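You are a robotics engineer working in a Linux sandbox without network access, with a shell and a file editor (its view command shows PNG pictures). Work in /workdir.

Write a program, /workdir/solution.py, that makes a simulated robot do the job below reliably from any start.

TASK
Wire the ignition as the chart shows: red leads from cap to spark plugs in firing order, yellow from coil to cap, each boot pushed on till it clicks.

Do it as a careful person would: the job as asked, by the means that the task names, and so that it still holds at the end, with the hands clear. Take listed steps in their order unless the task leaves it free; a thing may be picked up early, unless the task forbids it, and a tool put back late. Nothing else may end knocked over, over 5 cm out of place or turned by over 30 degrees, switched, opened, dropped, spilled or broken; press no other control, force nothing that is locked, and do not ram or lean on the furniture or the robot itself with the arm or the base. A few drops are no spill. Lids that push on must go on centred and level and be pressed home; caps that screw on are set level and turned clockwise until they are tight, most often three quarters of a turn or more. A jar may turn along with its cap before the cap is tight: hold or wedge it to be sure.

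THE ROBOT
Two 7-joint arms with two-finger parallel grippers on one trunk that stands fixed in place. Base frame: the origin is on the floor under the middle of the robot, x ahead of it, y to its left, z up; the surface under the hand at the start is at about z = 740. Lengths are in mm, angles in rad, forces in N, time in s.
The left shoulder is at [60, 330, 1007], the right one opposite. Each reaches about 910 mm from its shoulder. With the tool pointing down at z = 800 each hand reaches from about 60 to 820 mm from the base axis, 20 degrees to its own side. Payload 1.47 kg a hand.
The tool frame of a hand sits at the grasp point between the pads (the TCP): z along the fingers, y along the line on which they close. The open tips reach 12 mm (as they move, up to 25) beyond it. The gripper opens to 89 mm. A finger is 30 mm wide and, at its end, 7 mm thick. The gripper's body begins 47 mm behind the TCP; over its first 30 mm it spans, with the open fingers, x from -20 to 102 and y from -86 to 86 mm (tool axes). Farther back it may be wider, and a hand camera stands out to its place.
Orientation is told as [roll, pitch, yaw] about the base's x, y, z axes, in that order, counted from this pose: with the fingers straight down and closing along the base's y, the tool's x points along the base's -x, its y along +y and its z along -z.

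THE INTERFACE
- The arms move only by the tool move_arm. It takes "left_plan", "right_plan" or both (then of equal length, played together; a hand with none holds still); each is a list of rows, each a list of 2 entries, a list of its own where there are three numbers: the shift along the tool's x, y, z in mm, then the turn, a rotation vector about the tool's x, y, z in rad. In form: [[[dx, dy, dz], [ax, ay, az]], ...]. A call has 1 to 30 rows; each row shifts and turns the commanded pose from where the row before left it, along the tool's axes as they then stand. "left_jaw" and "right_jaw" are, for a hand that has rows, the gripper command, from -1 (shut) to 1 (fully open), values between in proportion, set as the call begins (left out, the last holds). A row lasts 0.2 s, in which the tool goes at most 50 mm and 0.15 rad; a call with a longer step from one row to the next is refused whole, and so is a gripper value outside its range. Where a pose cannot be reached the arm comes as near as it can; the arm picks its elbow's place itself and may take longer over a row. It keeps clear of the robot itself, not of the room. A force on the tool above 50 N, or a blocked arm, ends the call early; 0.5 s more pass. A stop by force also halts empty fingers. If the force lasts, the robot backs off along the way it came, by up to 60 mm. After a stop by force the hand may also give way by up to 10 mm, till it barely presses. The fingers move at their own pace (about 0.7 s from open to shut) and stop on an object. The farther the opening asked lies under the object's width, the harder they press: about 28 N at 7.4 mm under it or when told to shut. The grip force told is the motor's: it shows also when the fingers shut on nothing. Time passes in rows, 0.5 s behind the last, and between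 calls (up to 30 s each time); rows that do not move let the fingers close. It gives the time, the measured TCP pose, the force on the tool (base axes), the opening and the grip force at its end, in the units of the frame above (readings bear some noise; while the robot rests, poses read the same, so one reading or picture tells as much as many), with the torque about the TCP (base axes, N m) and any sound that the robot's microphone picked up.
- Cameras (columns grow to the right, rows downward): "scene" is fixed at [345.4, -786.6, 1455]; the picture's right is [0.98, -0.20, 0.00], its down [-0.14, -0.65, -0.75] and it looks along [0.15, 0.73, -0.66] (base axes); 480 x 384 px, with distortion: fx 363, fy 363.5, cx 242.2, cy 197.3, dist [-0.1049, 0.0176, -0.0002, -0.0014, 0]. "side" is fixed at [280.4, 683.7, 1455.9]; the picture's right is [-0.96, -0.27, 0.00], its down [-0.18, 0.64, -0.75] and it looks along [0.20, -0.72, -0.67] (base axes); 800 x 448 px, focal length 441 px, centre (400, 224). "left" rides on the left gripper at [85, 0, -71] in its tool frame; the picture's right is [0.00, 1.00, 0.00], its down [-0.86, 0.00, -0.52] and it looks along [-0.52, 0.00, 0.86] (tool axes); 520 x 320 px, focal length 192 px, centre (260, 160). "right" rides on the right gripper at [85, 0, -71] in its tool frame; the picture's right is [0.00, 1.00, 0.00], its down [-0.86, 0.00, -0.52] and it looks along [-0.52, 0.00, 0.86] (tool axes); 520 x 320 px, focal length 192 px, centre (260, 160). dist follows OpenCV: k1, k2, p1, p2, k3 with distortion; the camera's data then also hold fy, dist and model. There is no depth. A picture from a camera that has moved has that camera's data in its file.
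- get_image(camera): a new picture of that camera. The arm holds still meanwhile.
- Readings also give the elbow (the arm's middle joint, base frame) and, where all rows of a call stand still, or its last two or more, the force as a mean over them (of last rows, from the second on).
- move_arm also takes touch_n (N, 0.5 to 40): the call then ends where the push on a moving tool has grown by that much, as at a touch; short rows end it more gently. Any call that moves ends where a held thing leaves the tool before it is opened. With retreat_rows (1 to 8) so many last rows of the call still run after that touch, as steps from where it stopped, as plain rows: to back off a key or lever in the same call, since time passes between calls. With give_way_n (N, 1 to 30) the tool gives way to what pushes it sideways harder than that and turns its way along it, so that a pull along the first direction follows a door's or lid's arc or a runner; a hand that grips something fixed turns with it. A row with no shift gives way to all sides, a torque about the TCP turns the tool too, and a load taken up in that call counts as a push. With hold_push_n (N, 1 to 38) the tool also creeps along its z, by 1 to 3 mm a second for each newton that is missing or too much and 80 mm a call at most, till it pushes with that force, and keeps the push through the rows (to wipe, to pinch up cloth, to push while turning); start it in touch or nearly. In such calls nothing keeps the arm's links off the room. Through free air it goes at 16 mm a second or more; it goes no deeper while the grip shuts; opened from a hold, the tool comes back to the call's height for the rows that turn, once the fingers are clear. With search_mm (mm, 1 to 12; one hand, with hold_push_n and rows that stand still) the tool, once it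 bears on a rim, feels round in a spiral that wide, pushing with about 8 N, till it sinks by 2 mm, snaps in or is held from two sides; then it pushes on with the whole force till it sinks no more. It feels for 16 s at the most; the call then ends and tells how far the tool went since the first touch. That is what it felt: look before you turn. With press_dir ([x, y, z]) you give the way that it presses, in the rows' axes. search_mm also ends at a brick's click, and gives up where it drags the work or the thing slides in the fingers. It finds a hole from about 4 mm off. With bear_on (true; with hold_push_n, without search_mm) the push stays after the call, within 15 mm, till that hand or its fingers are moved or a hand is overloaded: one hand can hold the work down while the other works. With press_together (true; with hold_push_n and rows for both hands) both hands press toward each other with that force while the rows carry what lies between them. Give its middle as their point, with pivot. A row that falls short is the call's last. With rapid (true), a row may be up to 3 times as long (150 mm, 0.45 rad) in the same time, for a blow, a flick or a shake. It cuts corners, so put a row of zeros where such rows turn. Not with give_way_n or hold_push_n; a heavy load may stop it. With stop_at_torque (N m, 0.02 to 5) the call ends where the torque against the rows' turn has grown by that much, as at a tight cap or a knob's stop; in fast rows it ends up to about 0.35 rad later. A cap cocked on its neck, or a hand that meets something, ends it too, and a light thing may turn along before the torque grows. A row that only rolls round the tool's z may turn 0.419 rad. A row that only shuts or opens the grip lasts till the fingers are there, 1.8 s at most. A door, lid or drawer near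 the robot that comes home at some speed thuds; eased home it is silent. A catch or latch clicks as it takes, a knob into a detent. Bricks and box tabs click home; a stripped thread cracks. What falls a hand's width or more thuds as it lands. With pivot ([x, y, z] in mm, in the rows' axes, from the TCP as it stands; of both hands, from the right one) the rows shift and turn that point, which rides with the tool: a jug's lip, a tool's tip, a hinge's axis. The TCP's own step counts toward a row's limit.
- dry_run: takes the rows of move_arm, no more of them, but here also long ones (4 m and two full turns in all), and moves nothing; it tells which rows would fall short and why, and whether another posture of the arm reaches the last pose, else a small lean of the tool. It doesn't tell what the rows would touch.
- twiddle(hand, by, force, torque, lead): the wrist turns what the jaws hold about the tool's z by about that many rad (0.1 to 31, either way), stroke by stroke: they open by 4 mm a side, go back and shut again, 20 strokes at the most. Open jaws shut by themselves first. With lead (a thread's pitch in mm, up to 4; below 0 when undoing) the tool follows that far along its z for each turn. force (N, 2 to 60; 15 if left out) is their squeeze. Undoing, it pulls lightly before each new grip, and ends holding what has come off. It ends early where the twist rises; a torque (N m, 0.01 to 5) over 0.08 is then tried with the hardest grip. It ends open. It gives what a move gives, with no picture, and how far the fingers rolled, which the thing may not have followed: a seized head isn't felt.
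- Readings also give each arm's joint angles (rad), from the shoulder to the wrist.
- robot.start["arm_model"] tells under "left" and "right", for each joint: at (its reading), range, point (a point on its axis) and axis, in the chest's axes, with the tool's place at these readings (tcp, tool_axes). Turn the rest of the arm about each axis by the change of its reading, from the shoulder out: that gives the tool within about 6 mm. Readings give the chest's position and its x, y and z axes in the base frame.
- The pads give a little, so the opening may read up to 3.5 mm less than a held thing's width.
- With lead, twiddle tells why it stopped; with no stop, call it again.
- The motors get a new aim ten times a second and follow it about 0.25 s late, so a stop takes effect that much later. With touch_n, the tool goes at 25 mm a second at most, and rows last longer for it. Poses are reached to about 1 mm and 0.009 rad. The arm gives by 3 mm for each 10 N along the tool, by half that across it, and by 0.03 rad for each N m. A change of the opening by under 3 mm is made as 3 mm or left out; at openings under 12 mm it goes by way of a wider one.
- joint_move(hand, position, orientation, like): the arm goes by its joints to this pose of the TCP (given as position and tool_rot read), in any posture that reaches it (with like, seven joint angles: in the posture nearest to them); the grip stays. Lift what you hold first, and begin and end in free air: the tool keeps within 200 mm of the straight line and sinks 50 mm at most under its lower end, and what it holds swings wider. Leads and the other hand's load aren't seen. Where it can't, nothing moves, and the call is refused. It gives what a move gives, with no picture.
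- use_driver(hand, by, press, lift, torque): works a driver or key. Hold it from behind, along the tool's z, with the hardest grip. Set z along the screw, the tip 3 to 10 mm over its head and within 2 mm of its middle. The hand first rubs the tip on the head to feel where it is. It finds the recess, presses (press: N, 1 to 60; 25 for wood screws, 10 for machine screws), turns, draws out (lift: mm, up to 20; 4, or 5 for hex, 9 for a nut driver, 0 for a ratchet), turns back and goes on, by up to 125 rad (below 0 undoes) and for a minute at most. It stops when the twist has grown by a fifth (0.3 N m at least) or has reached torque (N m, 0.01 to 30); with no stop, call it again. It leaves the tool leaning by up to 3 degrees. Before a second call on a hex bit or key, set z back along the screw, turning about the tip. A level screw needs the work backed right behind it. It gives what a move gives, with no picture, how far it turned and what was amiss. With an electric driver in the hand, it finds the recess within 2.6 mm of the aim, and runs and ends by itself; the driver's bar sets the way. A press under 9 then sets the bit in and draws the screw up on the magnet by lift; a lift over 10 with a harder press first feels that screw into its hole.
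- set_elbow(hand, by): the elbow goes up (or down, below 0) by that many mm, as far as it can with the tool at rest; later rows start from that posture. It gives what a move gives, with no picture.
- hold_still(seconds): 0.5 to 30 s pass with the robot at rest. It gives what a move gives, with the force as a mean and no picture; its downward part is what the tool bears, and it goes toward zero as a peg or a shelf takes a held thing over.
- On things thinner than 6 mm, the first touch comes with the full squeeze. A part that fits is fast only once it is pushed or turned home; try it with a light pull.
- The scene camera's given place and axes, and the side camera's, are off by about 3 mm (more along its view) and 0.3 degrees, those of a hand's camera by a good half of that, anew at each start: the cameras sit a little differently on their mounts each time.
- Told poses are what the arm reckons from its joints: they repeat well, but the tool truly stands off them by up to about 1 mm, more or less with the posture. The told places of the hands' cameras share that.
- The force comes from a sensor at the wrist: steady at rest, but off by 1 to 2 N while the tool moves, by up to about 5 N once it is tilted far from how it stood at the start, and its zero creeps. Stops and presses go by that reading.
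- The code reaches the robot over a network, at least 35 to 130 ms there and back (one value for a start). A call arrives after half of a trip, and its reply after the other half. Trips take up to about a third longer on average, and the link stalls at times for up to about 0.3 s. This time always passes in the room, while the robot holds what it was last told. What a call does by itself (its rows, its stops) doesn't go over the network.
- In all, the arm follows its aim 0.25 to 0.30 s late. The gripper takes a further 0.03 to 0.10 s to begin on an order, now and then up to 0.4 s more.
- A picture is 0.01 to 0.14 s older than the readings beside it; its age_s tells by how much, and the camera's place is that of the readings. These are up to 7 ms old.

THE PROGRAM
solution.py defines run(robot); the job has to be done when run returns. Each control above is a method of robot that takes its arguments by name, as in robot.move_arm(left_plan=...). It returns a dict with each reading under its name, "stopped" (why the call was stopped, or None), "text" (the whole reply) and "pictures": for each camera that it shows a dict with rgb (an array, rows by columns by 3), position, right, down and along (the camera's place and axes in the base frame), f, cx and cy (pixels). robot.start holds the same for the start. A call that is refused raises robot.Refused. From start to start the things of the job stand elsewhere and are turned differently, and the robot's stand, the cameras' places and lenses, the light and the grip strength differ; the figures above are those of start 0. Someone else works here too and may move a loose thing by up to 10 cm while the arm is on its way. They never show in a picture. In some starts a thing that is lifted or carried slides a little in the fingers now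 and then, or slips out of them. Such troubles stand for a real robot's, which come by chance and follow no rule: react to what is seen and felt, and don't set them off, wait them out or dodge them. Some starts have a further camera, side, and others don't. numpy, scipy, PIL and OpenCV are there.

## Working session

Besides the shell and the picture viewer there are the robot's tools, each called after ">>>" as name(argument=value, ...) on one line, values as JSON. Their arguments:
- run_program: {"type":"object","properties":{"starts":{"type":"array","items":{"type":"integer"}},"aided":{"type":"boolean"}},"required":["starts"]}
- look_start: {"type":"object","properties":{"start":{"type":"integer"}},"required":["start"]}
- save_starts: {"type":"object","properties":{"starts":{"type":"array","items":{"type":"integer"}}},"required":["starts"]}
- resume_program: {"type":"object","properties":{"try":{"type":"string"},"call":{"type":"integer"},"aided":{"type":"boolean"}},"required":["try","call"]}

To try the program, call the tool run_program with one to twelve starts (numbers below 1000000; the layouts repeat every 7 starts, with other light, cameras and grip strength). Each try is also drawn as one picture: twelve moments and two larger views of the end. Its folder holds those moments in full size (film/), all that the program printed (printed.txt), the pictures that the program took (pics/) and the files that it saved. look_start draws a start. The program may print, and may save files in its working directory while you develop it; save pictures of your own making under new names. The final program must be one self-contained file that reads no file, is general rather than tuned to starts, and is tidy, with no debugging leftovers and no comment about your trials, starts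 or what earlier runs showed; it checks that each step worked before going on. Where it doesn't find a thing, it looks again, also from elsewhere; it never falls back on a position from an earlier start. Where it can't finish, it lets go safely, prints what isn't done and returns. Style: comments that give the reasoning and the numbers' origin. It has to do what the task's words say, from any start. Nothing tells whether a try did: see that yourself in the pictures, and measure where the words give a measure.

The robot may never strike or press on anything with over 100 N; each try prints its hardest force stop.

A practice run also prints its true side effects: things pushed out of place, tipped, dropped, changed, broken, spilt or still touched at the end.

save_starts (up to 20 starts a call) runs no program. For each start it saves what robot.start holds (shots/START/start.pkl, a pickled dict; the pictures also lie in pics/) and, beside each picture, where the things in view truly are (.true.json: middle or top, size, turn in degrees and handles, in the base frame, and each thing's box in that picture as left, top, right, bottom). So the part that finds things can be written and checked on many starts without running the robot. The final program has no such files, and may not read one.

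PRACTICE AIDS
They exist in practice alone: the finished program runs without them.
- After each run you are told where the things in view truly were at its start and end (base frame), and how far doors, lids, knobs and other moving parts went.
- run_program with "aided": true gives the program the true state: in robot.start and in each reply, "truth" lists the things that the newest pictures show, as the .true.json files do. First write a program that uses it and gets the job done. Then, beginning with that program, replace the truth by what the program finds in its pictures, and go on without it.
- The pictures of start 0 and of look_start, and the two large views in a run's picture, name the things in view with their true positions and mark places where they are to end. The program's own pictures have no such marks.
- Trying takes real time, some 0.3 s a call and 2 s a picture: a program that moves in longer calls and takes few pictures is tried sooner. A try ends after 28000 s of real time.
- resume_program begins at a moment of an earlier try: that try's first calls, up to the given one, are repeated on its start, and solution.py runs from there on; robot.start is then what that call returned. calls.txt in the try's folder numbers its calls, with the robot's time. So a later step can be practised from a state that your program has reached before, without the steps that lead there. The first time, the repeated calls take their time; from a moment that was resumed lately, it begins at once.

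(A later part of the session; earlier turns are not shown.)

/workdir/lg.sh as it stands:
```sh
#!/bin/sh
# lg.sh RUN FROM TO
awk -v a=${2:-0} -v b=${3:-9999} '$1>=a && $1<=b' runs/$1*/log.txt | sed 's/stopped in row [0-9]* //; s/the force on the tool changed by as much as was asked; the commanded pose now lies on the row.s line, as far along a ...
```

```bash
cd /workdir && cat src/a_base.py src/b_panel.py
```

```text
"""Wires the ignition trainer: four red leads from cap to plugs, then the yellow one from coil to cap.

The chart reads "Firing order 1-3-4-2. Clockwise from the white mark. Long boots go on the plugs."
The hand cameras find the trainer and trace the leads on the table. Leads that lie crossed or under
the terminals are first laid out side by side. Then one boot at a time is gripped from above and
behind and pushed on until it clicks. Each deed is followed by a fresh look at the whole table, so
a lead that has slipped or was moved is simply found again.

Lengths are in mm, forces in N and angles in degrees, in the base frame.
"""
import itertools
from collections import Counter
from contextlib import suppress
from dataclasses import dataclass, replace
from functools import cached_property

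import cv2
import numpy as np
from scipy.optimize import minimize
from scipy.spatial import cKDTree
from scipy.spatial.transform import Rotation

FIRING_ORDER = (1, 3, 4, 2)
TABLE_Z = 740.0                                 # from the robot's description; grips feel for it
UP = np.array([0.0, 0.0, 1.0])

# Sizes of the leads, measured on the parts. A boot is a tube with a 9 mm cone toward its cable.
BOOT_LENGTH = {'short': 44.0, 'long': 62.0}
BOOT_RADIUS = {'short': 9.5, 'long': 8.7}
BOOT_DEPTH = {'short': 20.0, 'long': 39.0}      # how far a seated boot covers its terminal
CONE = 9.0
CABLE_RADIUS = 3.5
CABLE_LENGTH = {'red': 481.0, 'yellow': 331.0}  # what shows between the two boots


class Trouble(Exception):
    """A step that could not be done; the message says which."""


def unit(v):
    v = np.asarray(v, float)
    return v / np.maximum(np.linalg.norm(v, axis=-1, keepdims=True), 1e-9)


def heading(yaw):
    """Level unit vector(s) at this yaw."""
    a = np.radians(yaw)
    return np.stack([np.cos(a), np.sin(a), np.zeros_like(a)], -1)


def yaw_of(v):
    return np.degrees(np.arctan2(v[..., 1], v[..., 0]))


def wrap(angle):
    return (angle + 180.0) % 360.0 - 180.0


def grid(*axes):
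    """All combinations of the axes' values, one to a row."""
    return np.stack(np.meshgrid(*axes, indexing='ij'), -1).reshape(-1, len(axes))


def blur(image, sigma):
    return cv2.GaussianBlur(image, (0, 0), sigma)


def lookup(image, u, v, outside=0.0):
    """Bilinear values of an image at any array of pixel places."""
    count = u.size
    places = np.zeros((2, -(-count // 1024) * 1024), np.float32)    # remap takes no very long rows
    places[0, :count], places[1, :count] = u.ravel(), v.ravel()
    values = cv2.remap(image, places[0].reshape(-1, 1024), places[1].reshape(-1, 1024),
                       cv2.INTER_LINEAR, borderValue=(outside,) * 4)
    return values.reshape((-1,) + image.shape[2:])[:count].reshape(u.shape + image.shape[2:])


# ---------------------------------------------------------------------------------- pictures

class View:
    """A hand camera's picture, with colours taken relative to the table's own."""

    FINGER_ROW = 176        # the finger tips reach up to this row of the picture

    def __init__(self, picture, side_shift=0.0):
        self.axes = np.array([picture['right'], picture['down'], picture['along']], float)
        self.position = np.array(picture['position'], float) + side_shift * self.axes[0]
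        self.f = picture['f']
        self.centre = np.array([picture['cx'], picture['cy']]) - 0.5
        rgb = np.asarray(picture['rgb'], np.float32)
        self.width = rgb.shape[1]
        spots = grid(np.arange(310, 600, 8.0), np.arange(-500, 500, 8.0), [TABLE_Z])
        spots = spots[self.sees(spots)]
        table = self.at(rgb, spots) if len(spots) > 50 else rgb[:self.FINGER_ROW].reshape(-1, 3)
        self.rgb = rgb / np.maximum(np.median(table, axis=0), 1).astype(np.float32)

    def project(self, points):
        local = (points - self.position) @ self.axes.T
        pixel = self.f * local[..., :2] / np.maximum(local[..., 2:], 1.0) + self.centre
        return pixel[..., 0], pixel[..., 1]

    def ray(self, u, v):
        return unit(np.append((np.array([u, v]) - self.centre) / self.f, 1.0) @ self.axes)

    def at(self, image, points, outside=0.0):
        return lookup(image, *self.project(points), outside)

    def sees(self, points):
        """Which points lie in the picture and not behind its fingers."""
        return self.shows(*self.project(points))

    def shows(self, u, v):
        # The half-shut fingers fill a wedge that is 96 pixels wide at their tips.
        beside = (np.abs(u - self.centre[0]) > 48 + v - self.FINGER_ROW) & (v < 270)
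        return (u > 1) & (u < self.width - 2) & (v > 1) & ((v < self.FINGER_ROW) | beside)


def camera_side_shift(pictures):
    """How far a hand camera sits to the right of its told place, from where the fingers mirror.

    Of pictures from different poses the brightest value of each pixel is kept, which wipes out
    dark things behind the fingers. The rows used show the pads, about 108 mm from the lens.
    """
    red = np.max([np.asarray(p['rgb'], np.float32)[180:215, :, 0] for p in pictures], axis=0)
    edges = np.abs(cv2.Sobel(blur(red, 1.0), cv2.CV_32F, 1, 0))
    rows, offsets = np.meshgrid(np.arange(edges.shape[0]), np.arange(10, 60, 0.5))
    middle = pictures[0]['cx'] - 0.5
    shifts = np.arange(-12, 12, 0.1)
    match = [np.sum(lookup(edges, middle + s - offsets, rows) * lookup(edges, middle + s + offsets, rows))
             for s in shifts]
    return -shifts[np.argmax(match)] * 108.0 / pictures[0]['f']


# ---------------------------------------------------------------------------------- the panel

@dataclass(eq=False)
class Socket:
    name: str
    tip: np.ndarray         # the terminal's free end
    boot: str               # the kind of boot that belongs on it
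    colour: str
    hand: str               # the hand that does this best
    roll: float = 0.0       # how far to the right of straight above that hand has to come in
    stand_off: float = 70.0     # how far before the tip the boot comes down
    filled: bool = False
    mate: 'Socket' = None   # where the lead's other end belongs

    def rear(self, panel):
        """Where the cable leaves a boot that is seated here."""
        return self.tip + (BOOT_DEPTH[self.boot] - BOOT_LENGTH[self.boot]) * panel.axes[0]


class Panel:
    """The trainer's place. Its own frame has the origin on the table under the tip of the cap's
    middle tower, x along the terminals into the panel, and y to the left. The sizes were measured
    on the trainer; its place, its turn and the turn of the cap come from the pictures."""

    CAP_HEIGHT, TOWER_CIRCLE, TOWER_X, CAP_FACE_X = 84.0, 38.0, 12.0, 37.5
    MIDDLE = np.array([0.0, 0.0, CAP_HEIGHT])
    COIL = np.array([6.0, 130.0, 63.0])
    PLUGS = np.array([[-9.0, -115.0 - 56.0 * k, 62.3] for k in range(4)])   # numbered from the cap
    BRASS = np.array([2.6, 0.0, 0.8])       # where a brass terminal shows brightest, from its end

    # Boxes (low corner, high corner) round all that is fixed: board, head, plugs, cap, coil.
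    SOLIDS = np.array([
        [(88, -336, 0), (105, 188, 150)],
        [(48, -314, 40), (88, -84, 90)],
        *[[tip - (0, 6, 6), tip + (57, 6, 6)] for tip in PLUGS],
        [(36, -56, 30), (88, 56, 140)],
        [(11, -42, 43), (36, 42, 127)],
        [(-1, -7, 78), (36, 7, 92)],
        [(36, 104, 39), (88, 156, 91)],
        [(7, 123, 58), (36, 137, 72)],
    ], float)

    def __init__(self, x, y, yaw, z=TABLE_Z, mark=0.0):
        self.origin = np.array([x, y, z], float)
        self.yaw, self.mark = yaw, mark
        self.axes = np.array([heading(yaw), heading(yaw + 90.0), UP])

    def world(self, local):
        return self.origin + np.asarray(local, float) @ self.axes

    def local(self, points):
        return (points - self.origin) @ self.axes.T

    def towers(self):
        """The outer towers' tips in the panel's frame, clockwise from the marked one."""
        a = np.radians(self.mark - 90.0 * np.arange(4))
        return np.stack([np.full(4, self.TOWER_X), self.TOWER_CIRCLE * np.sin(a),
                         self.CAP_HEIGHT + self.TOWER_CIRCLE * np.cos(a)], -1)

    def sockets(self):
        """The ten sockets in the order of work: the red leads one by one, then the yellow from the coil.

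        The hand comes from above, so the outer towers are filled from the bottom up. To the middle one
        it then passes between the top two, close to the cap, where their cables still run straight."""
        pairs = [[Socket(f'cap tower for plug {number}', self.world(tower), 'short', 'red', 'left'),
                  Socket(f'plug {number}', self.world(self.PLUGS[number - 1]), 'long', 'red', 'right')]
                 for number, tower in zip(FIRING_ORDER, self.towers())]
        pairs.sort(key=lambda pair: pair[0].tip[2])
        # The fingers clear the middle tower when it stands 47 degrees off their way to the lowest one.
        _, left, up = self.MIDDLE - self.local(pairs[0][0].tip)
        slant = np.degrees(np.arctan2(left, up))
        pairs[0][0].roll = np.copysign(47, slant) - slant
        passage = 55 - (self.mark + 10) % 90    # halfway between two towers, and rather on the right
        pairs.append([Socket('coil', self.world(self.COIL), 'short', 'yellow', 'left', stand_off=30.0),
                      Socket("cap's middle tower", self.world(self.MIDDLE), 'short', 'yellow', 'right', passage, 10.0)])
        for first, second in pairs:
            first.mate, second.mate = second, first
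        return sum(pairs, [])

    def solids(self, sockets):
        """The fixed boxes and those of the seated boots, in the panel's frame."""
        boxes = list(self.SOLIDS)
        for socket in sockets:
            if socket.filled:
                rear, r = self.local(socket.rear(self)), BOOT_RADIUS[socket.boot]
                boxes.append([rear - [0, r, r], rear + [BOOT_LENGTH[socket.boot], r, r]])
        return np.array(boxes)

    def plug_score(self, view):
        """How well the plugs' white insulators (10 wide, from 11.5 behind the tip) stand out where they should."""
        axis = self.PLUGS[:, None] + np.outer([15, 21, 27, 33], [1, 0, 0])

        def white(points):
            return view.at(view.white, self.world(points))

        off = view.panel_pixel * 1.2 + 1.0      # probes lie this far to each side of an edge
        sides = sum(white(axis + [0, s * (5 - off), 0]) - white(axis + [0, s * (5 + off), 0]) for s in (1, -1))
        ends = white(self.PLUGS + [11.5 + off, 0, 0]) - white(self.PLUGS + [11.5 - off, 0, 0])
        return float(np.sum((sides.mean(1) / 2 + ends / 2) * view.sees(self.world(self.PLUGS))))

    def body_score(self, view):
        """How well the dark cap (108 wide) and coil (50 wide) stand out along their flanks."""
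        flanks = np.array([[x, y + side * half, z] for y, z, half in ((0, self.CAP_HEIGHT, 54), (*self.COIL[1:], 25))
                           for x in (48, 60) for side in (1, -1)], float)
        out = np.outer([4, -4] * 4, [0, 1, 0])
        outside, inside = view.at(view.white, self.world([flanks + out, flanks - out]))
        return float(np.mean(outside - inside))

    def brass_score(self, view, tips):
        spots = self.world(np.asarray(tips) + self.BRASS)
        return float(np.sum(view.at(view.brass, spots) * view.sees(spots)))

    def score(self, view, with_towers=False):
        tips = [self.MIDDLE, self.COIL] + list(self.towers() if with_towers else [])
        return self.plug_score(view) + 4 * self.body_score(view) + self.brass_score(view, tips)


def add_panel_maps(view):
    """Maps of what marks the panel: white porcelain, and brass spots about 6 mm wide."""
    red, green, blue = cv2.split(view.rgb)
    view.white = blur(np.minimum(red, blue), 0.7)
    yellow = green - blue + 0.3 * green
    view.panel_pixel = (view.position[2] - TABLE_Z - Panel.CAP_HEIGHT) / view.f     # mm
    size = 2.5 / view.panel_pixel
    view.brass = 4.0 * (blur(yellow, 0.7 * size) - blur(yellow, 1.8 * size))


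def spot_panel(views):
    """A first guess of the panel from afar, or None. The cap is the largest dark red thing."""
    for view in views:
        add_panel_maps(view)
    guesses = []
    for view in views:
        red, green, _ = cv2.split(blur(view.rgb, 1.0))
        capish = blur(((red > 1.35 * green) & (red < 1.0)).astype(np.float32), 10.0)
        ray = view.ray(*cv2.minMaxLoc(capish)[3])
        cap = view.position + ray * (TABLE_Z + Panel.CAP_HEIGHT - view.position[2]) / ray[2]
        guesses += [Panel(*(cap + dx * heading(yaw) + dy * heading(yaw + 90))[:2], yaw)
                    for yaw, dx, dy in grid(np.arange(-30, 31, 2), np.arange(-60, -35, 6), np.arange(-24, 25, 4))]
    scores = [sum(panel.score(view) for view in views) for panel in guesses]
    # Each plug and brass tip in its place adds about a half to a view's score.
    return guesses[np.argmax(scores)] if max(scores) > 2.0 * len(views) else None


def fit_panel(guess, views):
    """The panel that best explains close pictures of it, or None if it does not show in them."""
    for view in views:
        add_panel_maps(view)

    def cost(p, with_towers=False):
        return -sum(Panel(*p).score(view, with_towers) for view in views)

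    def descend(p, with_towers):
        simplex = np.vstack([p, p + np.diag([2, 2, 1, 2, 4][:len(p)])])
        return minimize(cost, p, (with_towers,), 'Nelder-Mead', options={'initial_simplex': simplex, 'xatol': 0.03})

    starts = grid(guess.origin[0] + np.arange(-12, 13, 4), guess.origin[1] + np.arange(-6, 7, 3),
                  guess.yaw + np.arange(-4.5, 5, 1.5), [TABLE_Z])
    place = min((descend(p, False) for p in sorted(starts, key=cost)[:4]), key=lambda fit: fit.fun).x
    # The towers repeat every quarter turn; which one bears the mark is settled afterwards.
    turned = min((np.append(place, turn) for turn in range(0, 90, 3)), key=lambda p: cost(p, True))
    descent = descend(turned, True).x
    panel = Panel(*descent)

    # The mark is a white ring of 11 mm radius on the cap's face, round the foot of one tower.
    a = np.radians(np.arange(0, 360, 10))
    ring = np.stack([np.full(len(a), Panel.CAP_FACE_X - Panel.TOWER_X), 11 * np.sin(a), 11 * np.cos(a)], -1)
    rings = panel.world(panel.towers()[:, None] + ring)
    whiteness = sum(np.median(view.at(view.white, rings), axis=1) for view in views)
    panel.mark -= 90.0 * np.argmax(whiteness)
    clear_mark = whiteness.max() > 1.4 * np.sort(whiteness)[-2]
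    return panel if clear_mark and -cost(descent, True) > 4.0 * len(views) else None
```

```bash
cd /workdir && cat src/c_leads.py; tail -5 src/f_job.py
```

```text
# ---------------------------------------------------------------------------------- the leads

@dataclass(eq=False)
class Boot:
    kind: str
    middle: np.ndarray      # of its axis
    yaw: float              # the way its mouth points
    fit: float              # how well its outline shows, about 0.5 when it lies in the open
    cable: dict             # how much of each colour comes out of its cone, 0 to 1

    @property
    def mouth(self):
        return self.middle + heading(self.yaw) * BOOT_LENGTH[self.kind] / 2

    @property
    def rear(self):
        return 2 * self.middle - self.mouth

    def covers(self, points, margin=2.0):
        offset = points - self.middle
        return ((abs(offset @ heading(self.yaw)) < BOOT_LENGTH[self.kind] / 2 + margin)
                & (abs(offset @ heading(self.yaw + 90)) < BOOT_RADIUS[self.kind] + margin))


@dataclass(eq=False)
class Lead:
    colour: str
    boots: list             # two, or one where the other is hidden or seated
    path: np.ndarray        # points along the cable, from the first boot on
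    cost: float             # how poorly the pictures bear it out
    anchor: Socket = None   # where its other boot is seated

    def ends_near(self, boot):
        return any(np.linalg.norm(boot.middle - own.middle) < 20 for own in self.boots)

    @cached_property
    def rubber(self):
        """Points that cover its boots to within 3 mm of their outline."""
        marks = grid(np.linspace(-0.42, 0.45, 9), [-6.0, 0.0, 6.0])
        return np.vstack([boot.middle + marks[:, :1] * BOOT_LENGTH[boot.kind] * heading(boot.yaw)
                          + marks[:, 1:] * heading(boot.yaw + 90) for boot in self.boots])


def find_table(views):
    """The table's front, right and left edge: where its colour ends, going out from the middle."""
    xs, ys = np.arange(200, 540, 2.0), np.arange(-800, 800, 2.0)
    points = grid(xs, ys, [TABLE_Z]).reshape(len(xs), len(ys), 3)
    plain = np.zeros(points.shape[:2], bool)
    for view in views:
        red, green, blue = np.moveaxis(view.at(view.rgb, points), -1, 0)
        tint = np.maximum(abs(red - green), abs(blue - green))
        plain |= view.sees(points) & (green > 0.6) & (tint < 0.15 * green)

    def reach(share, start, way):
        while 0 <= start + 8 * way < len(share) and share[start + way:start + 8 * way:way].max() > 0.3:
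            start += way
        return start

    front = reach(plain[:, abs(ys) < 500].mean(1), len(xs) - 1, -1)
    across = plain[front:].mean(0)
    # The sides have a wooden trim, which is kept out.
    return xs[front], ys[reach(across, len(ys) // 2, -1)] + 24, ys[reach(across, len(ys) // 2, 1)] - 24


class Scene:
    """What one or two pictures show of the table, with the panel and its seated boots masked out."""

    STEP = 8.0              # of a cable's trace

    def __init__(self, views, panel, sockets, table):
        self.views, self.table = views, table
        self.far = panel.world([Panel.SOLIDS[0, 0, 0], 0, 0])[0] + 120.0
        corners = np.array(list(itertools.product((0, 1), repeat=3)))
        for view in views:
            red, green, blue = cv2.split(blur(view.rgb, 0.5))
            rows, columns = np.indices(red.shape)
            seen = view.shows(columns, rows).astype(np.float32)
            for low, high in panel.solids(sockets):
                points = panel.world(low + corners * (high - low))
                if np.all((points - view.position) @ view.axes[2] > 10):
                    outline = cv2.convexHull(np.stack(view.project(points), -1).astype(np.float32))
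                    cv2.fillConvexPoly(seen, np.round(outline).astype(np.int32), 0.0)
            # Colour ratios hold in shadow too. They are 0.5 on a cable; blur thins them to 0.26.
            reddish = (red - green - 0.35 * np.maximum(green - blue, 0)) / (red + green + 0.1)
            yellowish = (green - blue) / (green + blue + 0.1)
            view.maps = cv2.merge([np.clip(reddish / 0.26, 0, 1), np.clip(yellowish / 0.26, 0, 1),
                                   np.minimum(red, 0.9), seen])

    def on_table(self, points):
        front, right, left = self.table
        return (points[..., 0] > front - 2) & (points[..., 1] > right) & (points[..., 1] < left)

    def sample(self, points, nearest=False):
        """How red, yellow and dark the points are (0 to 1), and whether any picture shows them.
        For raised things the nearest picture alone is better: it shows them least displaced."""
        values = np.array([view.at(view.maps, points) for view in self.views])
        weights = (values[..., 3] > 0.99) & self.on_table(points)
        if nearest:
            ranges = np.where(weights, [np.linalg.norm(points - view.position, axis=-1) for view in self.views], np.inf)
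            weights &= ranges == ranges.min(0)
        seen = weights.any(0)
        mean = (values * weights[..., None]).sum(0) / np.maximum(weights.sum(0), 1)[..., None]
        # Rubber has 0.3 of the table's brightness, the deepest shadow under the panel 0.55.
        dark = np.clip((0.68 - mean[..., 2]) / 0.3, 0, 1) * seen
        return {'red': mean[..., 0], 'yellow': mean[..., 1], 'dark': dark, 'seen': seen}

    def shows_empty(self, socket, panel):
        """Whether the pictures show no cable where it would leave a boot on this socket."""
        stub = socket.rear(panel) - np.outer([6, 10, 14], panel.axes[0])
        channel = int(socket.colour == 'yellow')
        shown = [view.at(view.maps, stub)[:, channel].mean() for view in self.views if view.sees(stub).all()]
        return max(shown, default=1.0) < 0.25

    def outline_fit(self, kind, middles, yaws):
        """For many poses of a boot: the mean step in brightness across its outline."""
        half, r = BOOT_LENGTH[kind] / 2, BOOT_RADIUS[kind]
        flank = np.linspace(CONE + 1 - half, half - 3, 6)
        # Along, across, how high the edge stands out (either way, on top only), normal (2), weight.
        marks = np.array([(s, side * r, 0, 0, 0, side, 0.5 / 12) for s in flank for side in (1, -1)]
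                         + [(half, t * r, r * np.sqrt(1 - t * t), 0, 1, 0, 0.25 / 3) for t in (-0.6, 0, 0.6)]
                         + [(CONE / 2 - half, side * 7, -2, 0, -0.5, side * 0.87, 0.06) for side in (1, -1)]
                         + [(-half, 0, 0, CABLE_RADIUS, -1, 0, 0.13)])
        axis = heading(yaws)[:, None]
        total, count = 0.0, 0.0
        for view in self.views:
            sight = (middles - view.position)[:, None]
            off = 1.3 * np.linalg.norm(sight, axis=-1, keepdims=True) / view.f + 0.5
            slant = np.tan(np.arcsin(0.99 * np.sum(axis * unit(sight), -1, keepdims=True)))
            across = unit(np.cross(sight, axis))
            along = marks[:, :1] + marks[:, 2:3] * abs(slant) + marks[:, 3:4] * slant
            edge = middles[:, None] + along * axis + marks[:, 1:2] * across
            normal = marks[:, 4:5] * axis + marks[:, 5:6] * across
            inner, outer = view.at(view.maps, edge - off * normal), view.at(view.maps, edge + off * normal)
            step = outer[..., 2] - inner[..., 2] - np.maximum(inner[..., 2] - 0.55, 0)
            # Near things count for more; a hidden part of the outline counts as a faint one.
            weight = (np.minimum(inner[..., 3], outer[..., 3]) > 0.99) / off[..., 0] ** 2
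            total, count = total + weight * step, count + weight
        return ((total + 1e-4 * 0.15) / (count + 1e-4)) @ marks[:, 6]

    def fit_boot(self, kind, middle, yaw, reach=14.0):
        """The boot that fits best near this pose, by searches on ever finer grids."""
        middle = np.array([middle[0], middle[1], TABLE_Z + BOOT_RADIUS[kind]])
        for along, across, turn in ((reach, 6.0, 12.0), (3.0, 2.0, 4.5), (1.0, 0.7, 1.5)):
            steps = grid(np.linspace(-along, along, 11), np.linspace(-across, across, 5), np.linspace(-turn, turn, 5))
            middles = middle + steps[:, :1] * heading(yaw) + steps[:, 1:2] * heading(yaw + 90)
            fits = self.outline_fit(kind, middles, yaw + steps[:, 2])
            best = np.argmax(fits)
            middle, yaw = middles[best], wrap(yaw + steps[best, 2])
        behind = BOOT_LENGTH[kind] / 2 + np.array([[6], [10], [14]])
        stub = middle - heading(yaw + np.array([-5.0, 0, 5]))[:, None] * behind
        shown = self.sample(stub - 2 * UP)
        cable = {colour: float(np.where(shown['seen'], shown[colour], 0.3).mean(1).max()) for colour in CABLE_LENGTH}
        return Boot(kind, middle, float(yaw), float(fits[best]), cable)

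    def boot_candidates(self):
        """For each dark patch of a boot's size, its fits as either kind and either way round."""
        xs, ys = np.arange(self.table[0] - 10, self.far, 2.0), np.arange(self.table[1], self.table[2], 2.0)
        dark = self.sample(grid(xs, ys, [TABLE_Z + 9.0]))['dark'].reshape(len(xs), len(ys)).astype(np.float32)
        offsets = grid(np.arange(-26, 27, 2.0), np.arange(-26, 27, 2.0), [0.0]).reshape(27, 27, 3)
        yaws, responses = np.arange(0, 180, 10.0), []
        for yaw in yaws:
            along, across = abs(offsets @ heading(yaw)), abs(offsets @ heading(yaw + 90))
            core, flanks = (along < 18) & (across < 7), (along < 18) & (across > 11) & (across < 17)
            bar = core / core.sum() - 0.6 * flanks / flanks.sum()
            responses.append(cv2.filter2D(dark, -1, bar.astype(np.float32)))
        strength = np.max(responses, axis=0)
        found = []
        while strength.max() > 0.3 and len(found) < 20:
            i, j = np.unravel_index(np.argmax(strength), strength.shape)
            yaw = yaws[np.argmax([response[i, j] for response in responses])]
            fits = [self.fit_boot(kind, (xs[i], ys[j]), yaw + turn) for kind in BOOT_LENGTH for turn in (0, 180)]
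            best = max(fits, key=lambda boot: boot.fit)
            cv2.circle(strength, (int(j), int(i)), 4, 0.0, -1)
            ends = [(int((p[1] - ys[0]) / 2), int((p[0] - xs[0]) / 2)) for p in (best.rear, best.mouth)]
            cv2.line(strength, *ends, 0.0, 11)
            found.append(sorted(fits, key=lambda boot: -boot.fit))
        distinct = []
        for fits in sorted(found, key=lambda fits: -fits[0].fit):
            if fits[0].fit > 0.2 and not any(other[0].covers(fits[0].middle) for other in distinct):
                distinct.append(fits)
        return distinct

    def trace(self, boot, colour):
        """Beam search along the cable. Gives, step by step, the places, yaws, costs and parents."""
        turns = np.array([-24.0, -14, -7, -2.5, 0, 2.5, 7, 14, 24])
        other = 'yellow' if colour == 'red' else 'red'
        start = grid([-2.0, 0, 2], [-10.0, 0, 10])
        place = boot.rear + start[:, :1] * heading(boot.yaw + 90)
        place[:, 2] = TABLE_Z + 5.0
        beams = [(place, boot.yaw + 180 + start[:, 1], np.zeros(len(start)), None)]
        for _ in range(int(CABLE_LENGTH[colour] / self.STEP) + 6):
            place, yaw, cost, _ = beams[-1]
            parent = np.repeat(np.arange(len(yaw)), len(turns))
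            turn = np.tile(turns, len(yaw))
            yaw = yaw[parent] + turn
            place = place[parent] + self.STEP * heading(yaw)
            shown = self.sample(place)
            # Where something may lie over the cable, its absence costs less.
            covered = np.where(shown['seen'], np.maximum(shown[other], shown['dark']), 1.0)
            cost = cost[parent] + (1 - shown[colour]) * (1.5 - 1.15 * covered) + (turn / 22.0) ** 2
            order = np.argsort(cost)
            cells = np.round(np.column_stack([place[order, :2] / 2.5, yaw[order] / 7.0])).astype(np.int64)
            _, first = np.unique(cells @ [1 << 40, 1 << 20, 1], return_index=True)
            keep = order[np.sort(first)[:300]]
            beams.append((place[keep], yaw[keep], cost[keep], parent[keep]))
        return beams

    @staticmethod
    def path_of(beams, step, index):
        path = []
        for place, _, _, parent in beams[step::-1]:
            path.append(place[index])
            index = None if parent is None else parent[index]
        return np.array(path[::-1])

    def join(self, beams, boot, colour):
        """The cost and path of the best trace that runs into this boot's cone at the cable's length."""
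        best = (np.inf, 0, 0)
        for step in range(len(beams) - 14, len(beams)):
            place, yaw, cost, _ = beams[step]
            left = boot.rear - place
            along, across = left @ heading(boot.yaw), left @ heading(boot.yaw + 90)
            length = step * self.STEP + along
            total = (cost + (across / 4) ** 2 + (wrap(yaw - boot.yaw) / 25) ** 2 + (along / 10) ** 2
                     + ((length - CABLE_LENGTH[colour]) / 12) ** 2)
            best = min(best, (total.min(), step, np.argmin(total)))
        return best[0], self.path_of(beams, *best[1:])

    def find_leads(self, loose, former=()):
        """Pairs the boots into at most loose[colour] whole leads; other boots come with a tail only,
        and once for each kind that they may be.

        Crossings are settled by the cable's stiffness and known length, and by the pairs that the
        former survey found."""
        patches = self.boot_candidates()
        ends = []                                           # (patch, boot, colour, doubt, beams)
        for k, fits in enumerate(patches):
            for boot, colour in itertools.product(fits, CABLE_LENGTH):
                doubt = 30 * (fits[0].fit - boot.fit) + 30 * max(0.35 - boot.fit, 0) + 4 * (1 - boot.cable[colour])
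                if boot.cable[colour] > 0.25 and doubt < 8 and (colour == 'red' or boot.kind == 'short'):
                    ends.append((k, boot, colour, doubt, self.trace(boot, colour)))

        pairs = []
        for (k, a, colour, doubt_a, beams), (n, b, colour_b, doubt_b, _) in itertools.permutations(ends, 2):
            if k != n and colour == colour_b and (colour == 'yellow' or a.kind != b.kind):
                cost, path = self.join(beams, b, colour)
                known = any(len(lead.boots) == 2 and lead.ends_near(a) and lead.ends_near(b) for lead in former)
                cost += doubt_a + doubt_b - 8 * known
                if cost < 35:
                    pairs.append(({k, n}, Lead(colour, [a, b], path, cost)))
        pairs = sorted(pairs, key=lambda pair: pair[1].cost)[:40]

        def best_set(first, used, counts):
            best = (0.0, [])
            for i, (pair, lead) in enumerate(pairs[first:], first):
                if counts[lead.colour] > 0 and not pair & used:
                    cost, rest = best_set(i + 1, used | pair, {**counts, lead.colour: counts[lead.colour] - 1})
                    best = min(best, (cost + lead.cost - 35, [i] + rest))
            return best

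        chosen = best_set(0, set(), loose)[1]
        leads, used = [pairs[i][1] for i in chosen], set().union(*(pairs[i][0] for i in chosen))
        for k, boot, colour, doubt, beams in sorted(ends, key=lambda end: end[3]):
            step = int(CABLE_LENGTH[colour] / self.STEP)
            if not used & {k, (k, boot.kind)} and doubt < 4 and boot.cable[colour] > 0.5:
                used.add((k, boot.kind))
                leads.append(Lead(colour, [boot], self.path_of(beams, step, 0), doubt + beams[step][2][0]))
        return leads

    if not job.sockets:
        print('Not done: no lead is fitted')
    for socket in job.sockets:
        if not socket.filled:
            print('Not done: no boot on the', socket.name)
```

```bash
cd /workdir && cat src/d_hands.py src/z_dev.py
```

```text
# ---------------------------------------------------------------------------------- the hands

# A pose is (x, y, z, yaw, lean, roll) of the TCP. At lean 0 the fingers point down; a lean swings
# them forward, toward the yaw, with the camera on top. A roll then tips the hand to its right.
SIDE = {'left': 1.0, 'right': -1.0}
FLIP = np.diag([1.0, -1, -1])                   # the tool's axes at yaw, lean and roll 0
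TOLD_ZERO = np.diag([-1.0, 1, -1])              # and at the robot's own zero
OPEN = 30.0                 # for looking and letting go
ROUND_BOOT = 25.0           # 3 mm to spare on each side, so slim between neighbours
ROUND_CABLE = 15.0
FULL_GAP = 88.8
TIP_Z, TIP_HALF = 24.5, 15.0                    # end and half width of a nearly shut finger

# Boxes round the hand at that opening, in the tool's frame: pads, fingers, knuckles (two), body,
# camera, the box under the body, wrist.
HAND_BOXES = np.array([
    [(-15, -22, 10), (15, 22, 25)], [(-17, -29, -22), (17, 29, 10)], [(-20, -48, -34), (20, 48, -22)],
    [(-22, -62, -47), (22, 62, -34)], [(-38, -62, -170), (38, 62, -47)], [(30, -22, -135), (108, 22, -65)],
    [(-60, -25, -125), (-35, 25, -90)], [(-48, -48, -320), (48, 48, -170)]], float)


def jaw_for(gap):
    return 2 * gap / FULL_GAP - 1


def make_pose(position, yaw, lean, roll=0.0):
    return np.array([*position, yaw, lean, roll], float)


def moved(pose, shift, turn=0.0):
    return pose + make_pose(shift, turn, 0)


def tool_axes(pose):
    return Rotation.from_euler('ZXY', [pose[3], pose[5], -pose[4]], degrees=True).as_matrix() @ FLIP


def between(poses, step, turn):
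    """Poses along the straight legs through these, the first left out, in steps no larger than given.
    Each entry may also hold a pose for each hand; the two then keep in step."""
    result = []
    for a, b in zip(poses, poses[1:]):
        count = np.linalg.norm(np.reshape(b - a, (-1, 2, 3)), axis=2) / [step, turn]
        result += list(np.linspace(a, b, int(np.ceil(max(count.max(), 1))) + 1)[1:])
    return result


def hand_meets(points, poses, margin=5.0):
    """Whether the hand comes this near to any of the points on its way through the poses."""
    for pose in between([poses[0], *poses], 20.0, 10.0):
        local = (points[np.linalg.norm(points - pose[:3], axis=1) < 330, None] - pose[:3]) @ tool_axes(pose)
        if np.any(np.all((local > HAND_BOXES[:, 0] - margin) & (local < HAND_BOXES[:, 1] + margin), -1)):
            return True
    return False


def looking_at(spot, yaw, height, lean):
    """The pose that has the camera this high over the table and the spot 50 rows over its middle."""
    ahead = height * np.tan(np.radians(lean - 31.0 + 14.5))    # the camera looks 31 degrees under the fingers
    pose = make_pose((*(spot - ahead * heading(yaw))[:2], TABLE_Z + height), yaw, lean)
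    return moved(pose, -tool_axes(pose) @ [85.0, 0, -71.0])


class Arm:
    """Foresees how an arm follows a route. The robot takes each row with the least joint motion, so
    the posture at the outset decides whether a joint runs into its limit or the wrist flips over."""

    # Postures for a hand over the table at yaw 0, with the elbow swung from far in to far out.
    POSTURES = np.linspace([-0.1, -0.9, 0.5, 2.4, 0.3, 1.2, 0.2], [2.2, -1.3, -0.6, 2.3, -1.1, 2.0, 1.5], 8)

    def __init__(self, start, hand):
        model, chest, origin = start['arm_model'][hand], np.array(start['chest axes']), start['chest position']
        self.zero, self.limits = np.array(model['at']), np.transpose(model['range'])
        self.points, self.axes = model['point'] @ chest + origin, unit(model['axis'] @ chest)
        self.tcp, self.tool = model['tcp'] @ chest + origin, (model['tool_axes'] @ chest).T

    def toward(self, joints, pose):
        """One Newton step for each of these postures. Also gives how far each was off, and its elbow."""
        turn, shift, points, axes = np.eye(3)[None], np.zeros((len(joints), 3)), [], []
        for point, axis, angle in zip(self.points, self.axes, (joints - self.zero).T):
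            points.append(turn @ point + shift)
            axes.append(np.broadcast_to(turn @ axis, shift.shape))
            turn = turn @ Rotation.from_rotvec(np.outer(angle, axis)).as_matrix()
            shift = points[-1] - turn @ point
        tcp, points, axes = turn @ self.tcp + shift, np.stack(points, 1), np.stack(axes, 1)
        twist = Rotation.from_matrix(tool_axes(pose) @ np.swapaxes(turn @ self.tool, 1, 2)).as_rotvec()
        error = np.hstack([(pose[:3] - tcp) / 1000, twist])[..., None]
        rates = np.concatenate([np.cross(axes, tcp[:, None] - points) / 1000, axes], 2)
        change = rates @ np.linalg.solve(np.swapaxes(rates, 1, 2) @ rates + 1e-5 * np.eye(6), error)
        return np.clip(joints + change[..., 0], *self.limits), np.linalg.norm(pose[:3] - tcp, axis=1), points[:, 3]

    def postures(self, pose):
        joints = self.POSTURES
        for _ in range(8):
            joints = self.toward(joints, pose)[0]
        return joints

    def margins(self, joints, poses):
        """For each posture at the first pose, the least room (rad) that is left on the way through the
        others: to a limit, to a straight elbow, and for the elbow to the trunk and the table. A straight
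        wrist counts as little room, since it makes the outcome unsure."""
        least = np.full(len(joints), 0.35)      # more room than this is no better
        for pose in between(poses, 40.0, 7.5):
            joints, miss, elbow = self.toward(self.toward(joints, pose)[0], pose)
            to_limits = np.minimum(joints - self.limits[0], self.limits[1] - joints).min(1)
            elbow_room = np.minimum(np.hypot(*elbow.T[:2]) - 200, elbow[:, 2] - TABLE_Z - 180) / 200
            least = np.min([least, to_limits, joints[:, 3] - 0.6, elbow_room, 0.1 + abs(joints[:, 5]) / 3,
                            (20 - miss) / 20], axis=0)
            if least.max() <= 0:
                break
        return least


class Hands:
    """Moves the two hands through poses and keeps the newest readings."""

    def __init__(self, robot):
        self.robot, self.reply = robot, robot.start
        self.arms = {hand: Arm(robot.start, hand) for hand in SIDE}
        self.side_shift = {hand: 0.0 for hand in SIDE}
        # The wrists start half a turn from yaw 0, each wound its own way.
        self.yaw = {'left': -170.0, 'right': 170.0}
        self.latched = False    # a boot snaps as it goes on and pops as it comes off: which was heard last

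    def pose(self, hand):
        axes = Rotation.from_euler('xyz', self.reply[hand + '_tool_rot']).as_matrix() @ TOLD_ZERO
        yaw, roll, pitch = Rotation.from_matrix(axes @ FLIP).as_euler('ZXY', degrees=True)
        return make_pose(self.reply[hand + '_position'], self.yaw[hand] + wrap(yaw - self.yaw[hand]), -pitch, roll)

    def gap(self, hand):
        return self.reply[hand + '_finger_gap']

    def holds(self, hand):
        """Whether shut fingers have anything between them; the thinnest part, the cable, reads about 5 mm."""
        return self.gap(hand) > 2

    def force(self, hand):
        return np.linalg.norm(self.reply[hand + '_wrist_force'])

    def rows(self, hand, poses):
        poses = [self.pose(hand), *poses]
        return [[((b[:3] - a[:3]) @ tool_axes(a)).tolist(),
                 Rotation.from_matrix(tool_axes(a).T @ tool_axes(b)).as_rotvec().tolist()]
                for a, b in zip(poses, poses[1:])]

    def call(self, control, **arguments):
        """One call that moves; tells whether it ran to its end."""
        try:
            self.reply = control(**arguments)
        except self.robot.Refused as refusal:
            raise Trouble(f'the robot refused: {refusal}') from refusal
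        for hand in SIDE:
            self.yaw[hand] = self.pose(hand)[3]
        sound = str(self.reply.get('heard'))
        if 'snap' in sound or 'pop' in sound:
            self.latched = sound.rfind('snap') > sound.rfind('pop')
        return not self.reply['stopped']

    def move_both(self, routes, gap=None, step=45.0, **options):
        """Each hand named goes through its poses, leg by leg together. Tells whether all arrived."""
        legs = max(map(len, routes.values()))
        stations = [[self.pose(hand), *route] + [route[-1]] * (legs - len(route)) for hand, route in routes.items()]
        path = np.array(between(np.swapaxes(stations, 0, 1), step, 7.5))    # a row may turn 0.15 rad
        if gap is not None:
            options.update({hand + '_jaw': jaw_for(gap) for hand in routes})
        for first in range(0, len(path), 20):   # under half a turn a call, so the yaw can be followed
            part = path[first:first + 20]
            if self.play(routes, part, options):
                continue
            if self.reply['stopped'] or 'touch_n' in options:
                return False
            # An arm that merely lags, with nothing pushing on it, gets a second call to catch up.
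            rest = between([np.array([self.pose(hand) for hand in routes]), part[-1]], step, 7.5)
            if len(rest) > 3 or max(map(self.force, routes)) >= 8 or not self.play(routes, rest, options):
                return False
        return True

    def play(self, hands, path, options):
        """Poses are reached to 1 mm and half a degree; 4 off means that the arm is held up or at a limit."""
        plans = {hand + '_plan': self.rows(hand, poses) for hand, poses in zip(hands, np.swapaxes(path, 0, 1))}
        return (self.call(self.robot.move_arm, **plans, **options)
                and np.abs([self.pose(hand) for hand in hands] - path[-1]).max() < 4)

    def move(self, hand, *poses, **options):
        return self.move_both({hand: poses}, **options)

    def shift(self, hand, shift, **options):
        return self.move(hand, moved(self.pose(hand), shift), **options)

    def press(self, hand, line, way, latched):
        """Pushes or pulls a boot along the line through this pose till it is latched or unlatched, and eases off.

        The catch takes 10 to 18 N, and the arm gives by 1 mm for each 2 N. It also sags by half as much, which
        would cock the boot; so each step of 3 mm takes the hand back to the line too."""
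        commanded = start = self.pose(hand)
        for _ in range(12):
            now = self.pose(hand)
            if self.latched == latched or self.force(hand) > 26 or (now - start)[:3] @ way > 14:
                break
            goal = moved(line, ((now - line)[:3] @ way + 3) * way)
            commanded = commanded + goal - now
            if not self.step(hand, goal):
                return
        self.step(hand, 2 * self.pose(hand) - commanded)    # else the arm would lunge on once it lets go

    def step(self, hand, goal):
        rows = self.rows(hand, between([self.pose(hand), goal], 8.0, 3.0))
        return self.call(self.robot.move_arm, **{hand + '_plan': rows})

    def set_gap(self, hand, gap):
        self.call(self.robot.move_arm, **{hand + '_plan': [[[0, 0, 0], [0, 0, 0]]], hand + '_jaw': jaw_for(gap)})

    def posture_for(self, hand, route):
        """The joint angles, at the present pose, from which this route is best followed; None if it cannot be."""
        arm, pose = self.arms[hand], self.pose(hand)
        postures = np.vstack([self.reply[hand + '_joint angles'], arm.postures(pose)])
        margins = arm.margins(postures, [pose, *route])
        # A change of posture has to be worth its while.
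        change = np.abs(postures - postures[0]).max(1).clip(0, 1.2)
        best = np.argmax(np.where(margins > 0.08, margins - 0.12 * change, -1))
        return postures[best] if margins[best] > 0.08 else None

    def take_posture(self, hand, joints):
        """Swings the elbow round; the hand has to be high over the table."""
        if joints is not None and np.abs(joints - self.reply[hand + '_joint angles']).max() > 0.1:
            with suppress(Trouble):
                self.call(self.robot.joint_move, hand=hand, position=list(self.reply[hand + '_position']),
                          orientation=list(self.reply[hand + '_tool_rot']), like=joints.tolist())

    def picture(self, hand):
        return self.robot.get_image(camera=hand)['pictures'][hand]

    def view(self, hand):
        return View(self.picture(hand), self.side_shift[hand])


# ---- development hooks
import builtins, pickle, time
np.set_printoptions(precision=1, suppress=True, linewidth=160)
RESUME = None
_st = open('state.txt', 'w'); _log = open('log.txt', 'w'); _n = [0]; _H = [None]
def print(*a):
    builtins.print('%4.0f' % (_H[0].reply['time_s'] if _H[0] else 0), *a, file=_log, flush=True)
    if str(a[0]).startswith(('Trying', 'Giving', 'Not done', 'All', 'A boot')): builtins.print(*a)
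_call = Hands.call
def call(self, c, **k):
    _H[0] = self; ok = _call(self, c, **k)
    if 'like' in k: print('      joint_move', k['hand'], np.round(self.reply[k['hand'] + '_joint angles'], 2).tolist())
    r = self.reply
    if (r['stopped'] and 'as much as was asked' not in r['stopped']) or r.get('heard'): print('      stop', r['stopped'], r.get('heard'))
    return ok
Hands.call = call
_mb = Hands.move_both
def move_both(self, routes, *a, **k):
    ok = _mb(self, routes, *a, **k)
    for h, ps in routes.items():
        e = self.pose(h) - ps[-1]; e[3] = wrap(e[3])
        if (not self.reply['stopped'] and np.abs(e).max() > 3) or VERBOSE: print('      OFF', h, ps[-1], e, np.round(self.reply[h + '_joint angles'], 2).tolist(), self.reply[h + '_wrist_force'])
    return ok
VERBOSE = 0
Hands.move_both = move_both
def picture(self, hand):
    r = self.robot.get_image(camera=hand)
    if r.get('truth'):
        T = [t for t in r['truth'] if 'boot' in t['name']]; p = self.pose(hand)
        if T and self.gap(hand) < 22:
            t = min(T, key=lambda t: np.linalg.norm(t['centre'] - p[:3])); d = t['centre'] - p[:3]
            print('      held', np.array([d @ heading(p[3]), d @ heading(p[3] + 90), d[2]]), 'tilt', t['tilt'])
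    return r['pictures'][hand]
Hands.picture = picture
_survey = Job.survey
def survey(self):
    P = self.panel
    builtins.print('%4.0f' % self.hands.reply['time_s'], 'STATE', repr(dict(t=round(self.hands.reply['time_s'], 1), panel=[round(float(x), 2) for x in (*P.origin[:2], P.yaw, TABLE_Z, P.mark)], table=[float(x) for x in self.table],
        shift={h: round(float(x), 2) for h, x in self.hands.side_shift.items()}, filled=[s.filled for s in self.sockets], yaw={h: round(float(x)) for h, x in self.hands.yaw.items()},
        free={self.sockets.index(s): x.round().tolist() for s, x in self.free_end.items()})), file=_st, flush=True)
    former = self.leads; p = _survey(self); _n[0] += 1
    print('SURVEY', _n[0], ' | '.join(l.colour[0] + '%.0f ' % l.cost + ' '.join('%s(%.0f,%.0f,%.0f)' % (b.kind[0].upper(), *b.middle[:2], b.yaw) for b in l.boots) for l in self.leads))
    return p
Job.survey = survey
_Scene = Scene.find_leads
def find_leads(self, loose, former=()):
    L = _Scene(self, loose, former)
    xs, ys = np.arange(680, 270, -1.4), np.arange(580, -660, -1.4)
    P = grid(xs, ys, [TABLE_Z + 6]).reshape(len(xs), len(ys), 3)
    w = [(v.sees(P) / np.linalg.norm(P - v.position, axis=-1) ** 30)[..., None] for v in self.views]
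    im = sum(v.at(v.rgb, P) * b for v, b in zip(self.views, w)) / (sum(w) + 1e-200); im = np.clip(im[..., ::-1] * 160, 0, 255).astype('u1').copy()
    px = lambda p: (int((580 - p[1]) / 1.4), int((680 - p[0]) / 1.4))
    for i, l in enumerate(L):
        c = [(255, 0, 0), (0, 255, 0), (255, 255, 0), (255, 0, 255), (255, 255, 255), (0, 128, 255), (0, 0, 0)][i % 7]
        for p in l.path[::2]: cv2.circle(im, px(p), 1, c, -1)
        for b in l.boots: cv2.line(im, px(b.rear), px(b.mouth), c, 1); cv2.circle(im, px(b.mouth), 3 + 2 * (b.kind == 'long'), c, 1)
    cv2.putText(im, str(_n[0] + 1), (40, 30), 0, .8, (0, 0, 0), 2); cv2.imwrite('s%02d.jpg' % (_n[0] + 1), im)
    return L
Scene.find_leads = find_leads
_fp = Job.find_panel
def find_panel(self):
    if RESUME:
        _H[0] = self.hands
        self.panel = Panel(*RESUME['panel']); self.table = RESUME['table']; self.hands.side_shift = RESUME['shift']; self.hands.yaw = RESUME['yaw']
        self.sockets = self.panel.sockets()
        for s, f in zip(self.sockets, RESUME['filled']): s.filled = f
        self.free_end = {self.sockets[k]: np.array(x) for k, x in RESUME['free'].items()}
        return
    _fp(self); print('panel', self.panel.origin, round(self.panel.yaw, 2), round(self.panel.mark, 1), self.table, self.hands.side_shift)
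Job.find_panel = find_panel
_pf = Hands.posture_for
def posture_for(self, hand, route):
    t = time.process_time(); q = _pf(self, hand, route)
    if q is None: print('      no reach', hand, route[min(2, len(route) - 1)].round(), route[-1].round(), '%.2f' % (time.process_time() - t))
    return q
Hands.posture_for = posture_for
def _wrap_move(kind):
    f = getattr(Job, kind)
    def g(self, hand, grip, lead, route):
        print(kind, hand, lead.colour, 'by', grip.boot and grip.boot.kind, 'raised' * grip.raised, grip.spot[:2].round(), round(grip.yaw), grip.lean, route[-1][:4].round())
        return f(self, hand, grip, lead, route)
    setattr(Job, kind, g)
for _k in ('drag', 'lift', 'rake', 'nudge'): _wrap_move(_k)
_plug = Job.plug
def plug(self, lead, tasks):
    print('plug', [(hand, goal.name, grip.boot.middle.round().tolist(), round(grip.yaw)) for hand, (grip, goal) in tasks.items()])
    return _plug(self, lead, tasks)
Job.plug = plug
_tb = Job.take_back
def take_back(self, socket):
    print('take back', socket.name); return _tb(self, socket)
Job.take_back = take_back
_move = Hands.move
def move(self, hand, *poses, **o):
    ok = _move(self, hand, *poses, **o)
    if o.get('step') == 5.0 and poses[-1][2] > TABLE_Z + 45: print('   sunk, to go', (poses[-1] - self.pose(hand))[:3], self.reply[hand + '_wrist_force'])
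    elif o.get('touch_n') and self.reply['stopped'] and np.linalg.norm((poses[-1] - self.pose(hand))[:3]) > 5: print('   touch', hand, self.pose(hand), 'goal', poses[-1], self.reply[hand + '_wrist_force'])
    return ok
Hands.move = move
```

```bash
cd /workdir && ./lg.sh 036 0 9999 230 | head -90; cat runs/036_start12/printed.txt | head -20
```

```text
 329 SURVEY 1 r1 S(370,117,92) L(381,-416,-88) | r1 S(418,117,92) L(426,-416,-88) | r1 S(330,117,90) L(334,-415,-88) | r5 L(478,-417,-86) S(576,104,78) | y2 S(349,476,168)
 333 lift right red by long  [ 479. -421.] -86 0.0 [ 473. -417.  768.  -90.]
 383 SURVEY 2 r-7 S(370,117,92) L(381,-415,-88) | r-7 S(330,117,91) L(334,-416,-88) | r-7 L(426,-416,-89) S(418,117,90) | r-5 S(568,105,78) L(472,-416,-88) | y2 S(350,476,166)
 385       joint_move left [0.79, -0.76, -0.1, 2.43, -0.35, 1.19, 0.8]
 388 rake left red by None  [576.  68.] 0 58.0 [465.  67. 766.   0.]
 396    touch left [563.   67.8 772.3   0.3  58.1   0. ] goal [561.7  67.8 765.4   0.3  57.9   0. ] [-0.9, -0.1, 6.2]
 406 SURVEY 3 r-7 S(370,117,91) L(381,-416,-89) | r-7 S(418,117,91) L(426,-416,-87) | r-7 S(330,117,89) L(334,-416,-88) | r-6 L(474,-416,-80) S(581,104,76) | y2 S(350,476,166)
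 409       joint_move right [0.46, -0.77, 0.12, 2.44, -0.13, 1.14, 0.6]
 412 lift right red by long  [ 475. -420.] -80 0.0 [ 473. -417.  768.  -90.]
 460 SURVEY 4 r-7 S(370,116,92) L(381,-416,-90) | r-7 L(335,-416,-89) S(330,117,91) | r-7 S(418,116,90) L(426,-416,-87) | r-4 S(568,106,78) L(473,-415,-87) | y2 S(350,476,167)
 466 rake left red by None  [577.  68.] 0 58.0 [466.  68. 766.   0.]
 483 SURVEY 5 r-7 S(370,117,91) L(381,-415,-89) | r-7 L(335,-416,-90) S(330,117,90) | r-7 S(418,117,92) L(425,-416,-89) | r2 S(469,108,94) L(459,-420,-118) | y2 S(350,477,165)
 487       joint_move right [0.8, -0.76, -0.11, 2.43, -0.35, 1.19, 0.79]
 490 drag right red by None  [ 483. -361.] 85 0.0 [ 472. -361.  766.   90.]
 504 SURVEY 6 r-7 S(370,117,91) L(381,-416,-89) | r-7 L(425,-415,-88) S(418,117,92) | r-7 S(330,117,89) L(335,-415,-90) | r-7 S(453,107,94) L(462,-424,-88) | y2 S(350,476,165)
 509 drag left red by short raised [417. 121.] 92 0.0 [423. 131. 774.  90.]
 523 SURVEY 7 r-8 S(370,117,91) L(381,-416,-88) | r-7 L(467,-425,-88) S(457,107,96) | r-7 S(330,117,91) L(334,-415,-88) | r-7 L(425,-405,-91) S(424,128,90) | y2 S(350,476,165)
 528 drag left red by short raised [457. 111.] 96 0.0 [469. 131. 774.  90.]
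 542 SURVEY 8 r-7 S(370,117,91) L(381,-415,-88) | r-7 S(330,117,91) L(334,-415,-88) | r-7 S(424,128,89) L(425,-404,-87) | r1 S(465,130,88) L(462,-401,-86) | y2 S(350,475,168)
 548 plug [('left', 'cap tower for plug 4', [465.0, 130.0, 750.0], 88)]
 563    sunk, to go [14.6  2.4  0.1] [0.7, -2.8, 1.3]
 568       stop None snap
 576 SURVEY 9 r-7 S(370,117,92) L(382,-416,-89) | r-7 S(423,128,91) L(425,-404,-87) | r-7 L(335,-415,-90) S(330,117,89) | r1 L(458,-410,-62) | y2 S(350,476,166)
 580 drag right red by long  [ 471. -434.] -62 0.0 [ 488. -403.  768.  -68.]
 594 SURVEY 10 r-7 L(381,-415,-88) S(370,116,91) | r-7 L(426,-405,-88) S(423,128,89) | r-7 S(330,117,90) L(335,-416,-89) | r1 L(474,-385,-57) | y2 S(350,476,168)
 598       joint_move right [1.89, -1.13, -0.63, 2.33, -0.96, 1.74, 1.36]
 600 plug [('right', 'plug 4', [474.0, -385.0, 749.0], -57)]
 615    sunk, to go [17.3  1.6  0.5] [-3.0, -2.1, 0.8]
 618       stop None snap
 625 SURVEY 11 r-8 S(370,116,92) L(380,-415,-88) | r-7 S(424,128,90) L(424,-405,-86) | r-7 S(330,117,91) L(334,-415,-88) | y2 S(349,475,166)
 628       joint_move right [0.81, -0.76, -0.11, 2.42, -0.35, 1.2, 0.81]
 631 plug [('left', 'cap tower for plug 2', [424.0, 128.0, 750.0], 90)]
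 647    sunk, to go [13.8  2.4  0.8] [1.5, -2.8, -0.5]
 651       stop None snap
 658 SURVEY 12 r-8 S(370,117,90) L(381,-415,-90) | r-7 S(330,117,90) L(334,-415,-88) | r7 L(417,-351,-76) | y2 S(350,476,167)
 662       joint_move right [1.88, -1.13, -0.62, 2.35, -0.96, 1.73, 1.37]
 665 plug [('right', 'plug 2', [417.0, -351.0, 749.0], -76)]
 680    sunk, to go [19.2  1.3  0.1] [2.8, -1.5, -0.4]
 685       stop None snap
 693 SURVEY 13 r-8 S(370,116,88) L(381,-416,-88) | r-7 S(330,116,90) L(334,-415,-89) | y2 S(350,476,168)
 696       joint_move left [0.82, -0.76, -0.12, 2.42, -0.35, 1.2, 0.8]
 698       joint_move right [0.82, -0.77, -0.13, 2.43, -0.36, 1.19, 0.8]
 701 plug [('left', 'cap tower for plug 3', [370.0, 116.0, 750.0], 88)]
 715    sunk, to go [13.7  2.7  0.8] [1.4, -2.4, 1.6]
 719       stop None snap
 727 SURVEY 14 r-7 S(330,117,90) L(334,-415,-88) | r8 L(375,-408,-83) | y2 S(350,477,165)
 730       joint_move right [1.89, -1.13, -0.63, 2.34, -0.96, 1.74, 1.37]
 733 plug [('right', 'plug 3', [375.0, -408.0, 749.0], -83)]
 748    sunk, to go [20.8  1.8  0.2] [1.3, -1.4, -0.2]
 753       stop None snap
 760 SURVEY 15 r-7 S(330,117,90) L(334,-415,-89) | y2 S(350,477,166)
 763       joint_move left [0.82, -0.77, -0.12, 2.43, -0.36, 1.2, 0.8]
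 765       joint_move right [0.82, -0.76, -0.12, 2.43, -0.36, 1.19, 0.8]
 768 plug [('left', 'cap tower for plug 1', [330.0, 117.0, 750.0], 90)]
 782    sunk, to go [13.9  2.5  0.5] [1.4, -2.8, 1.2]
 786       stop None snap
 794 SURVEY 16 r14 L(322,-345,-99) | y2 S(350,476,166)
 799 plug [('right', 'plug 1', [322.0, -345.0, 749.0], -99)]
 815    sunk, to go [15.   1.5  0.6] [0.5, -1.6, -0.5]
 819       stop None snap
 826 SURVEY 17 y2 S(350,475,168)
 834 lift left yellow by short  [346. 476.] 168 0.0 [388. 460. 768.  84.]
 881 SURVEY 18 y4 S(364,90,-93) S(387,455,86)
 884       joint_move left [1.52, -0.93, -0.52, 2.37, -0.76, 1.47, 1.17]
 885       joint_move right [0.82, -0.77, -0.12, 2.43, -0.36, 1.2, 0.8]
 888 plug [('left', 'coil', [387.0, 455.0, 750.0], 86), ('right', "cap's middle tower", [364.0, 90.0, 750.0], -93)]
 908    sunk, to go [16.   2.3  0.3] [1.1, -2.3, 0.5]
 912       stop None snap
 926    sunk, to go [13.4  0.7  1.4] [1.5, -0.4, -1.6]
 930       stop None snap
 937 SURVEY 19 
```

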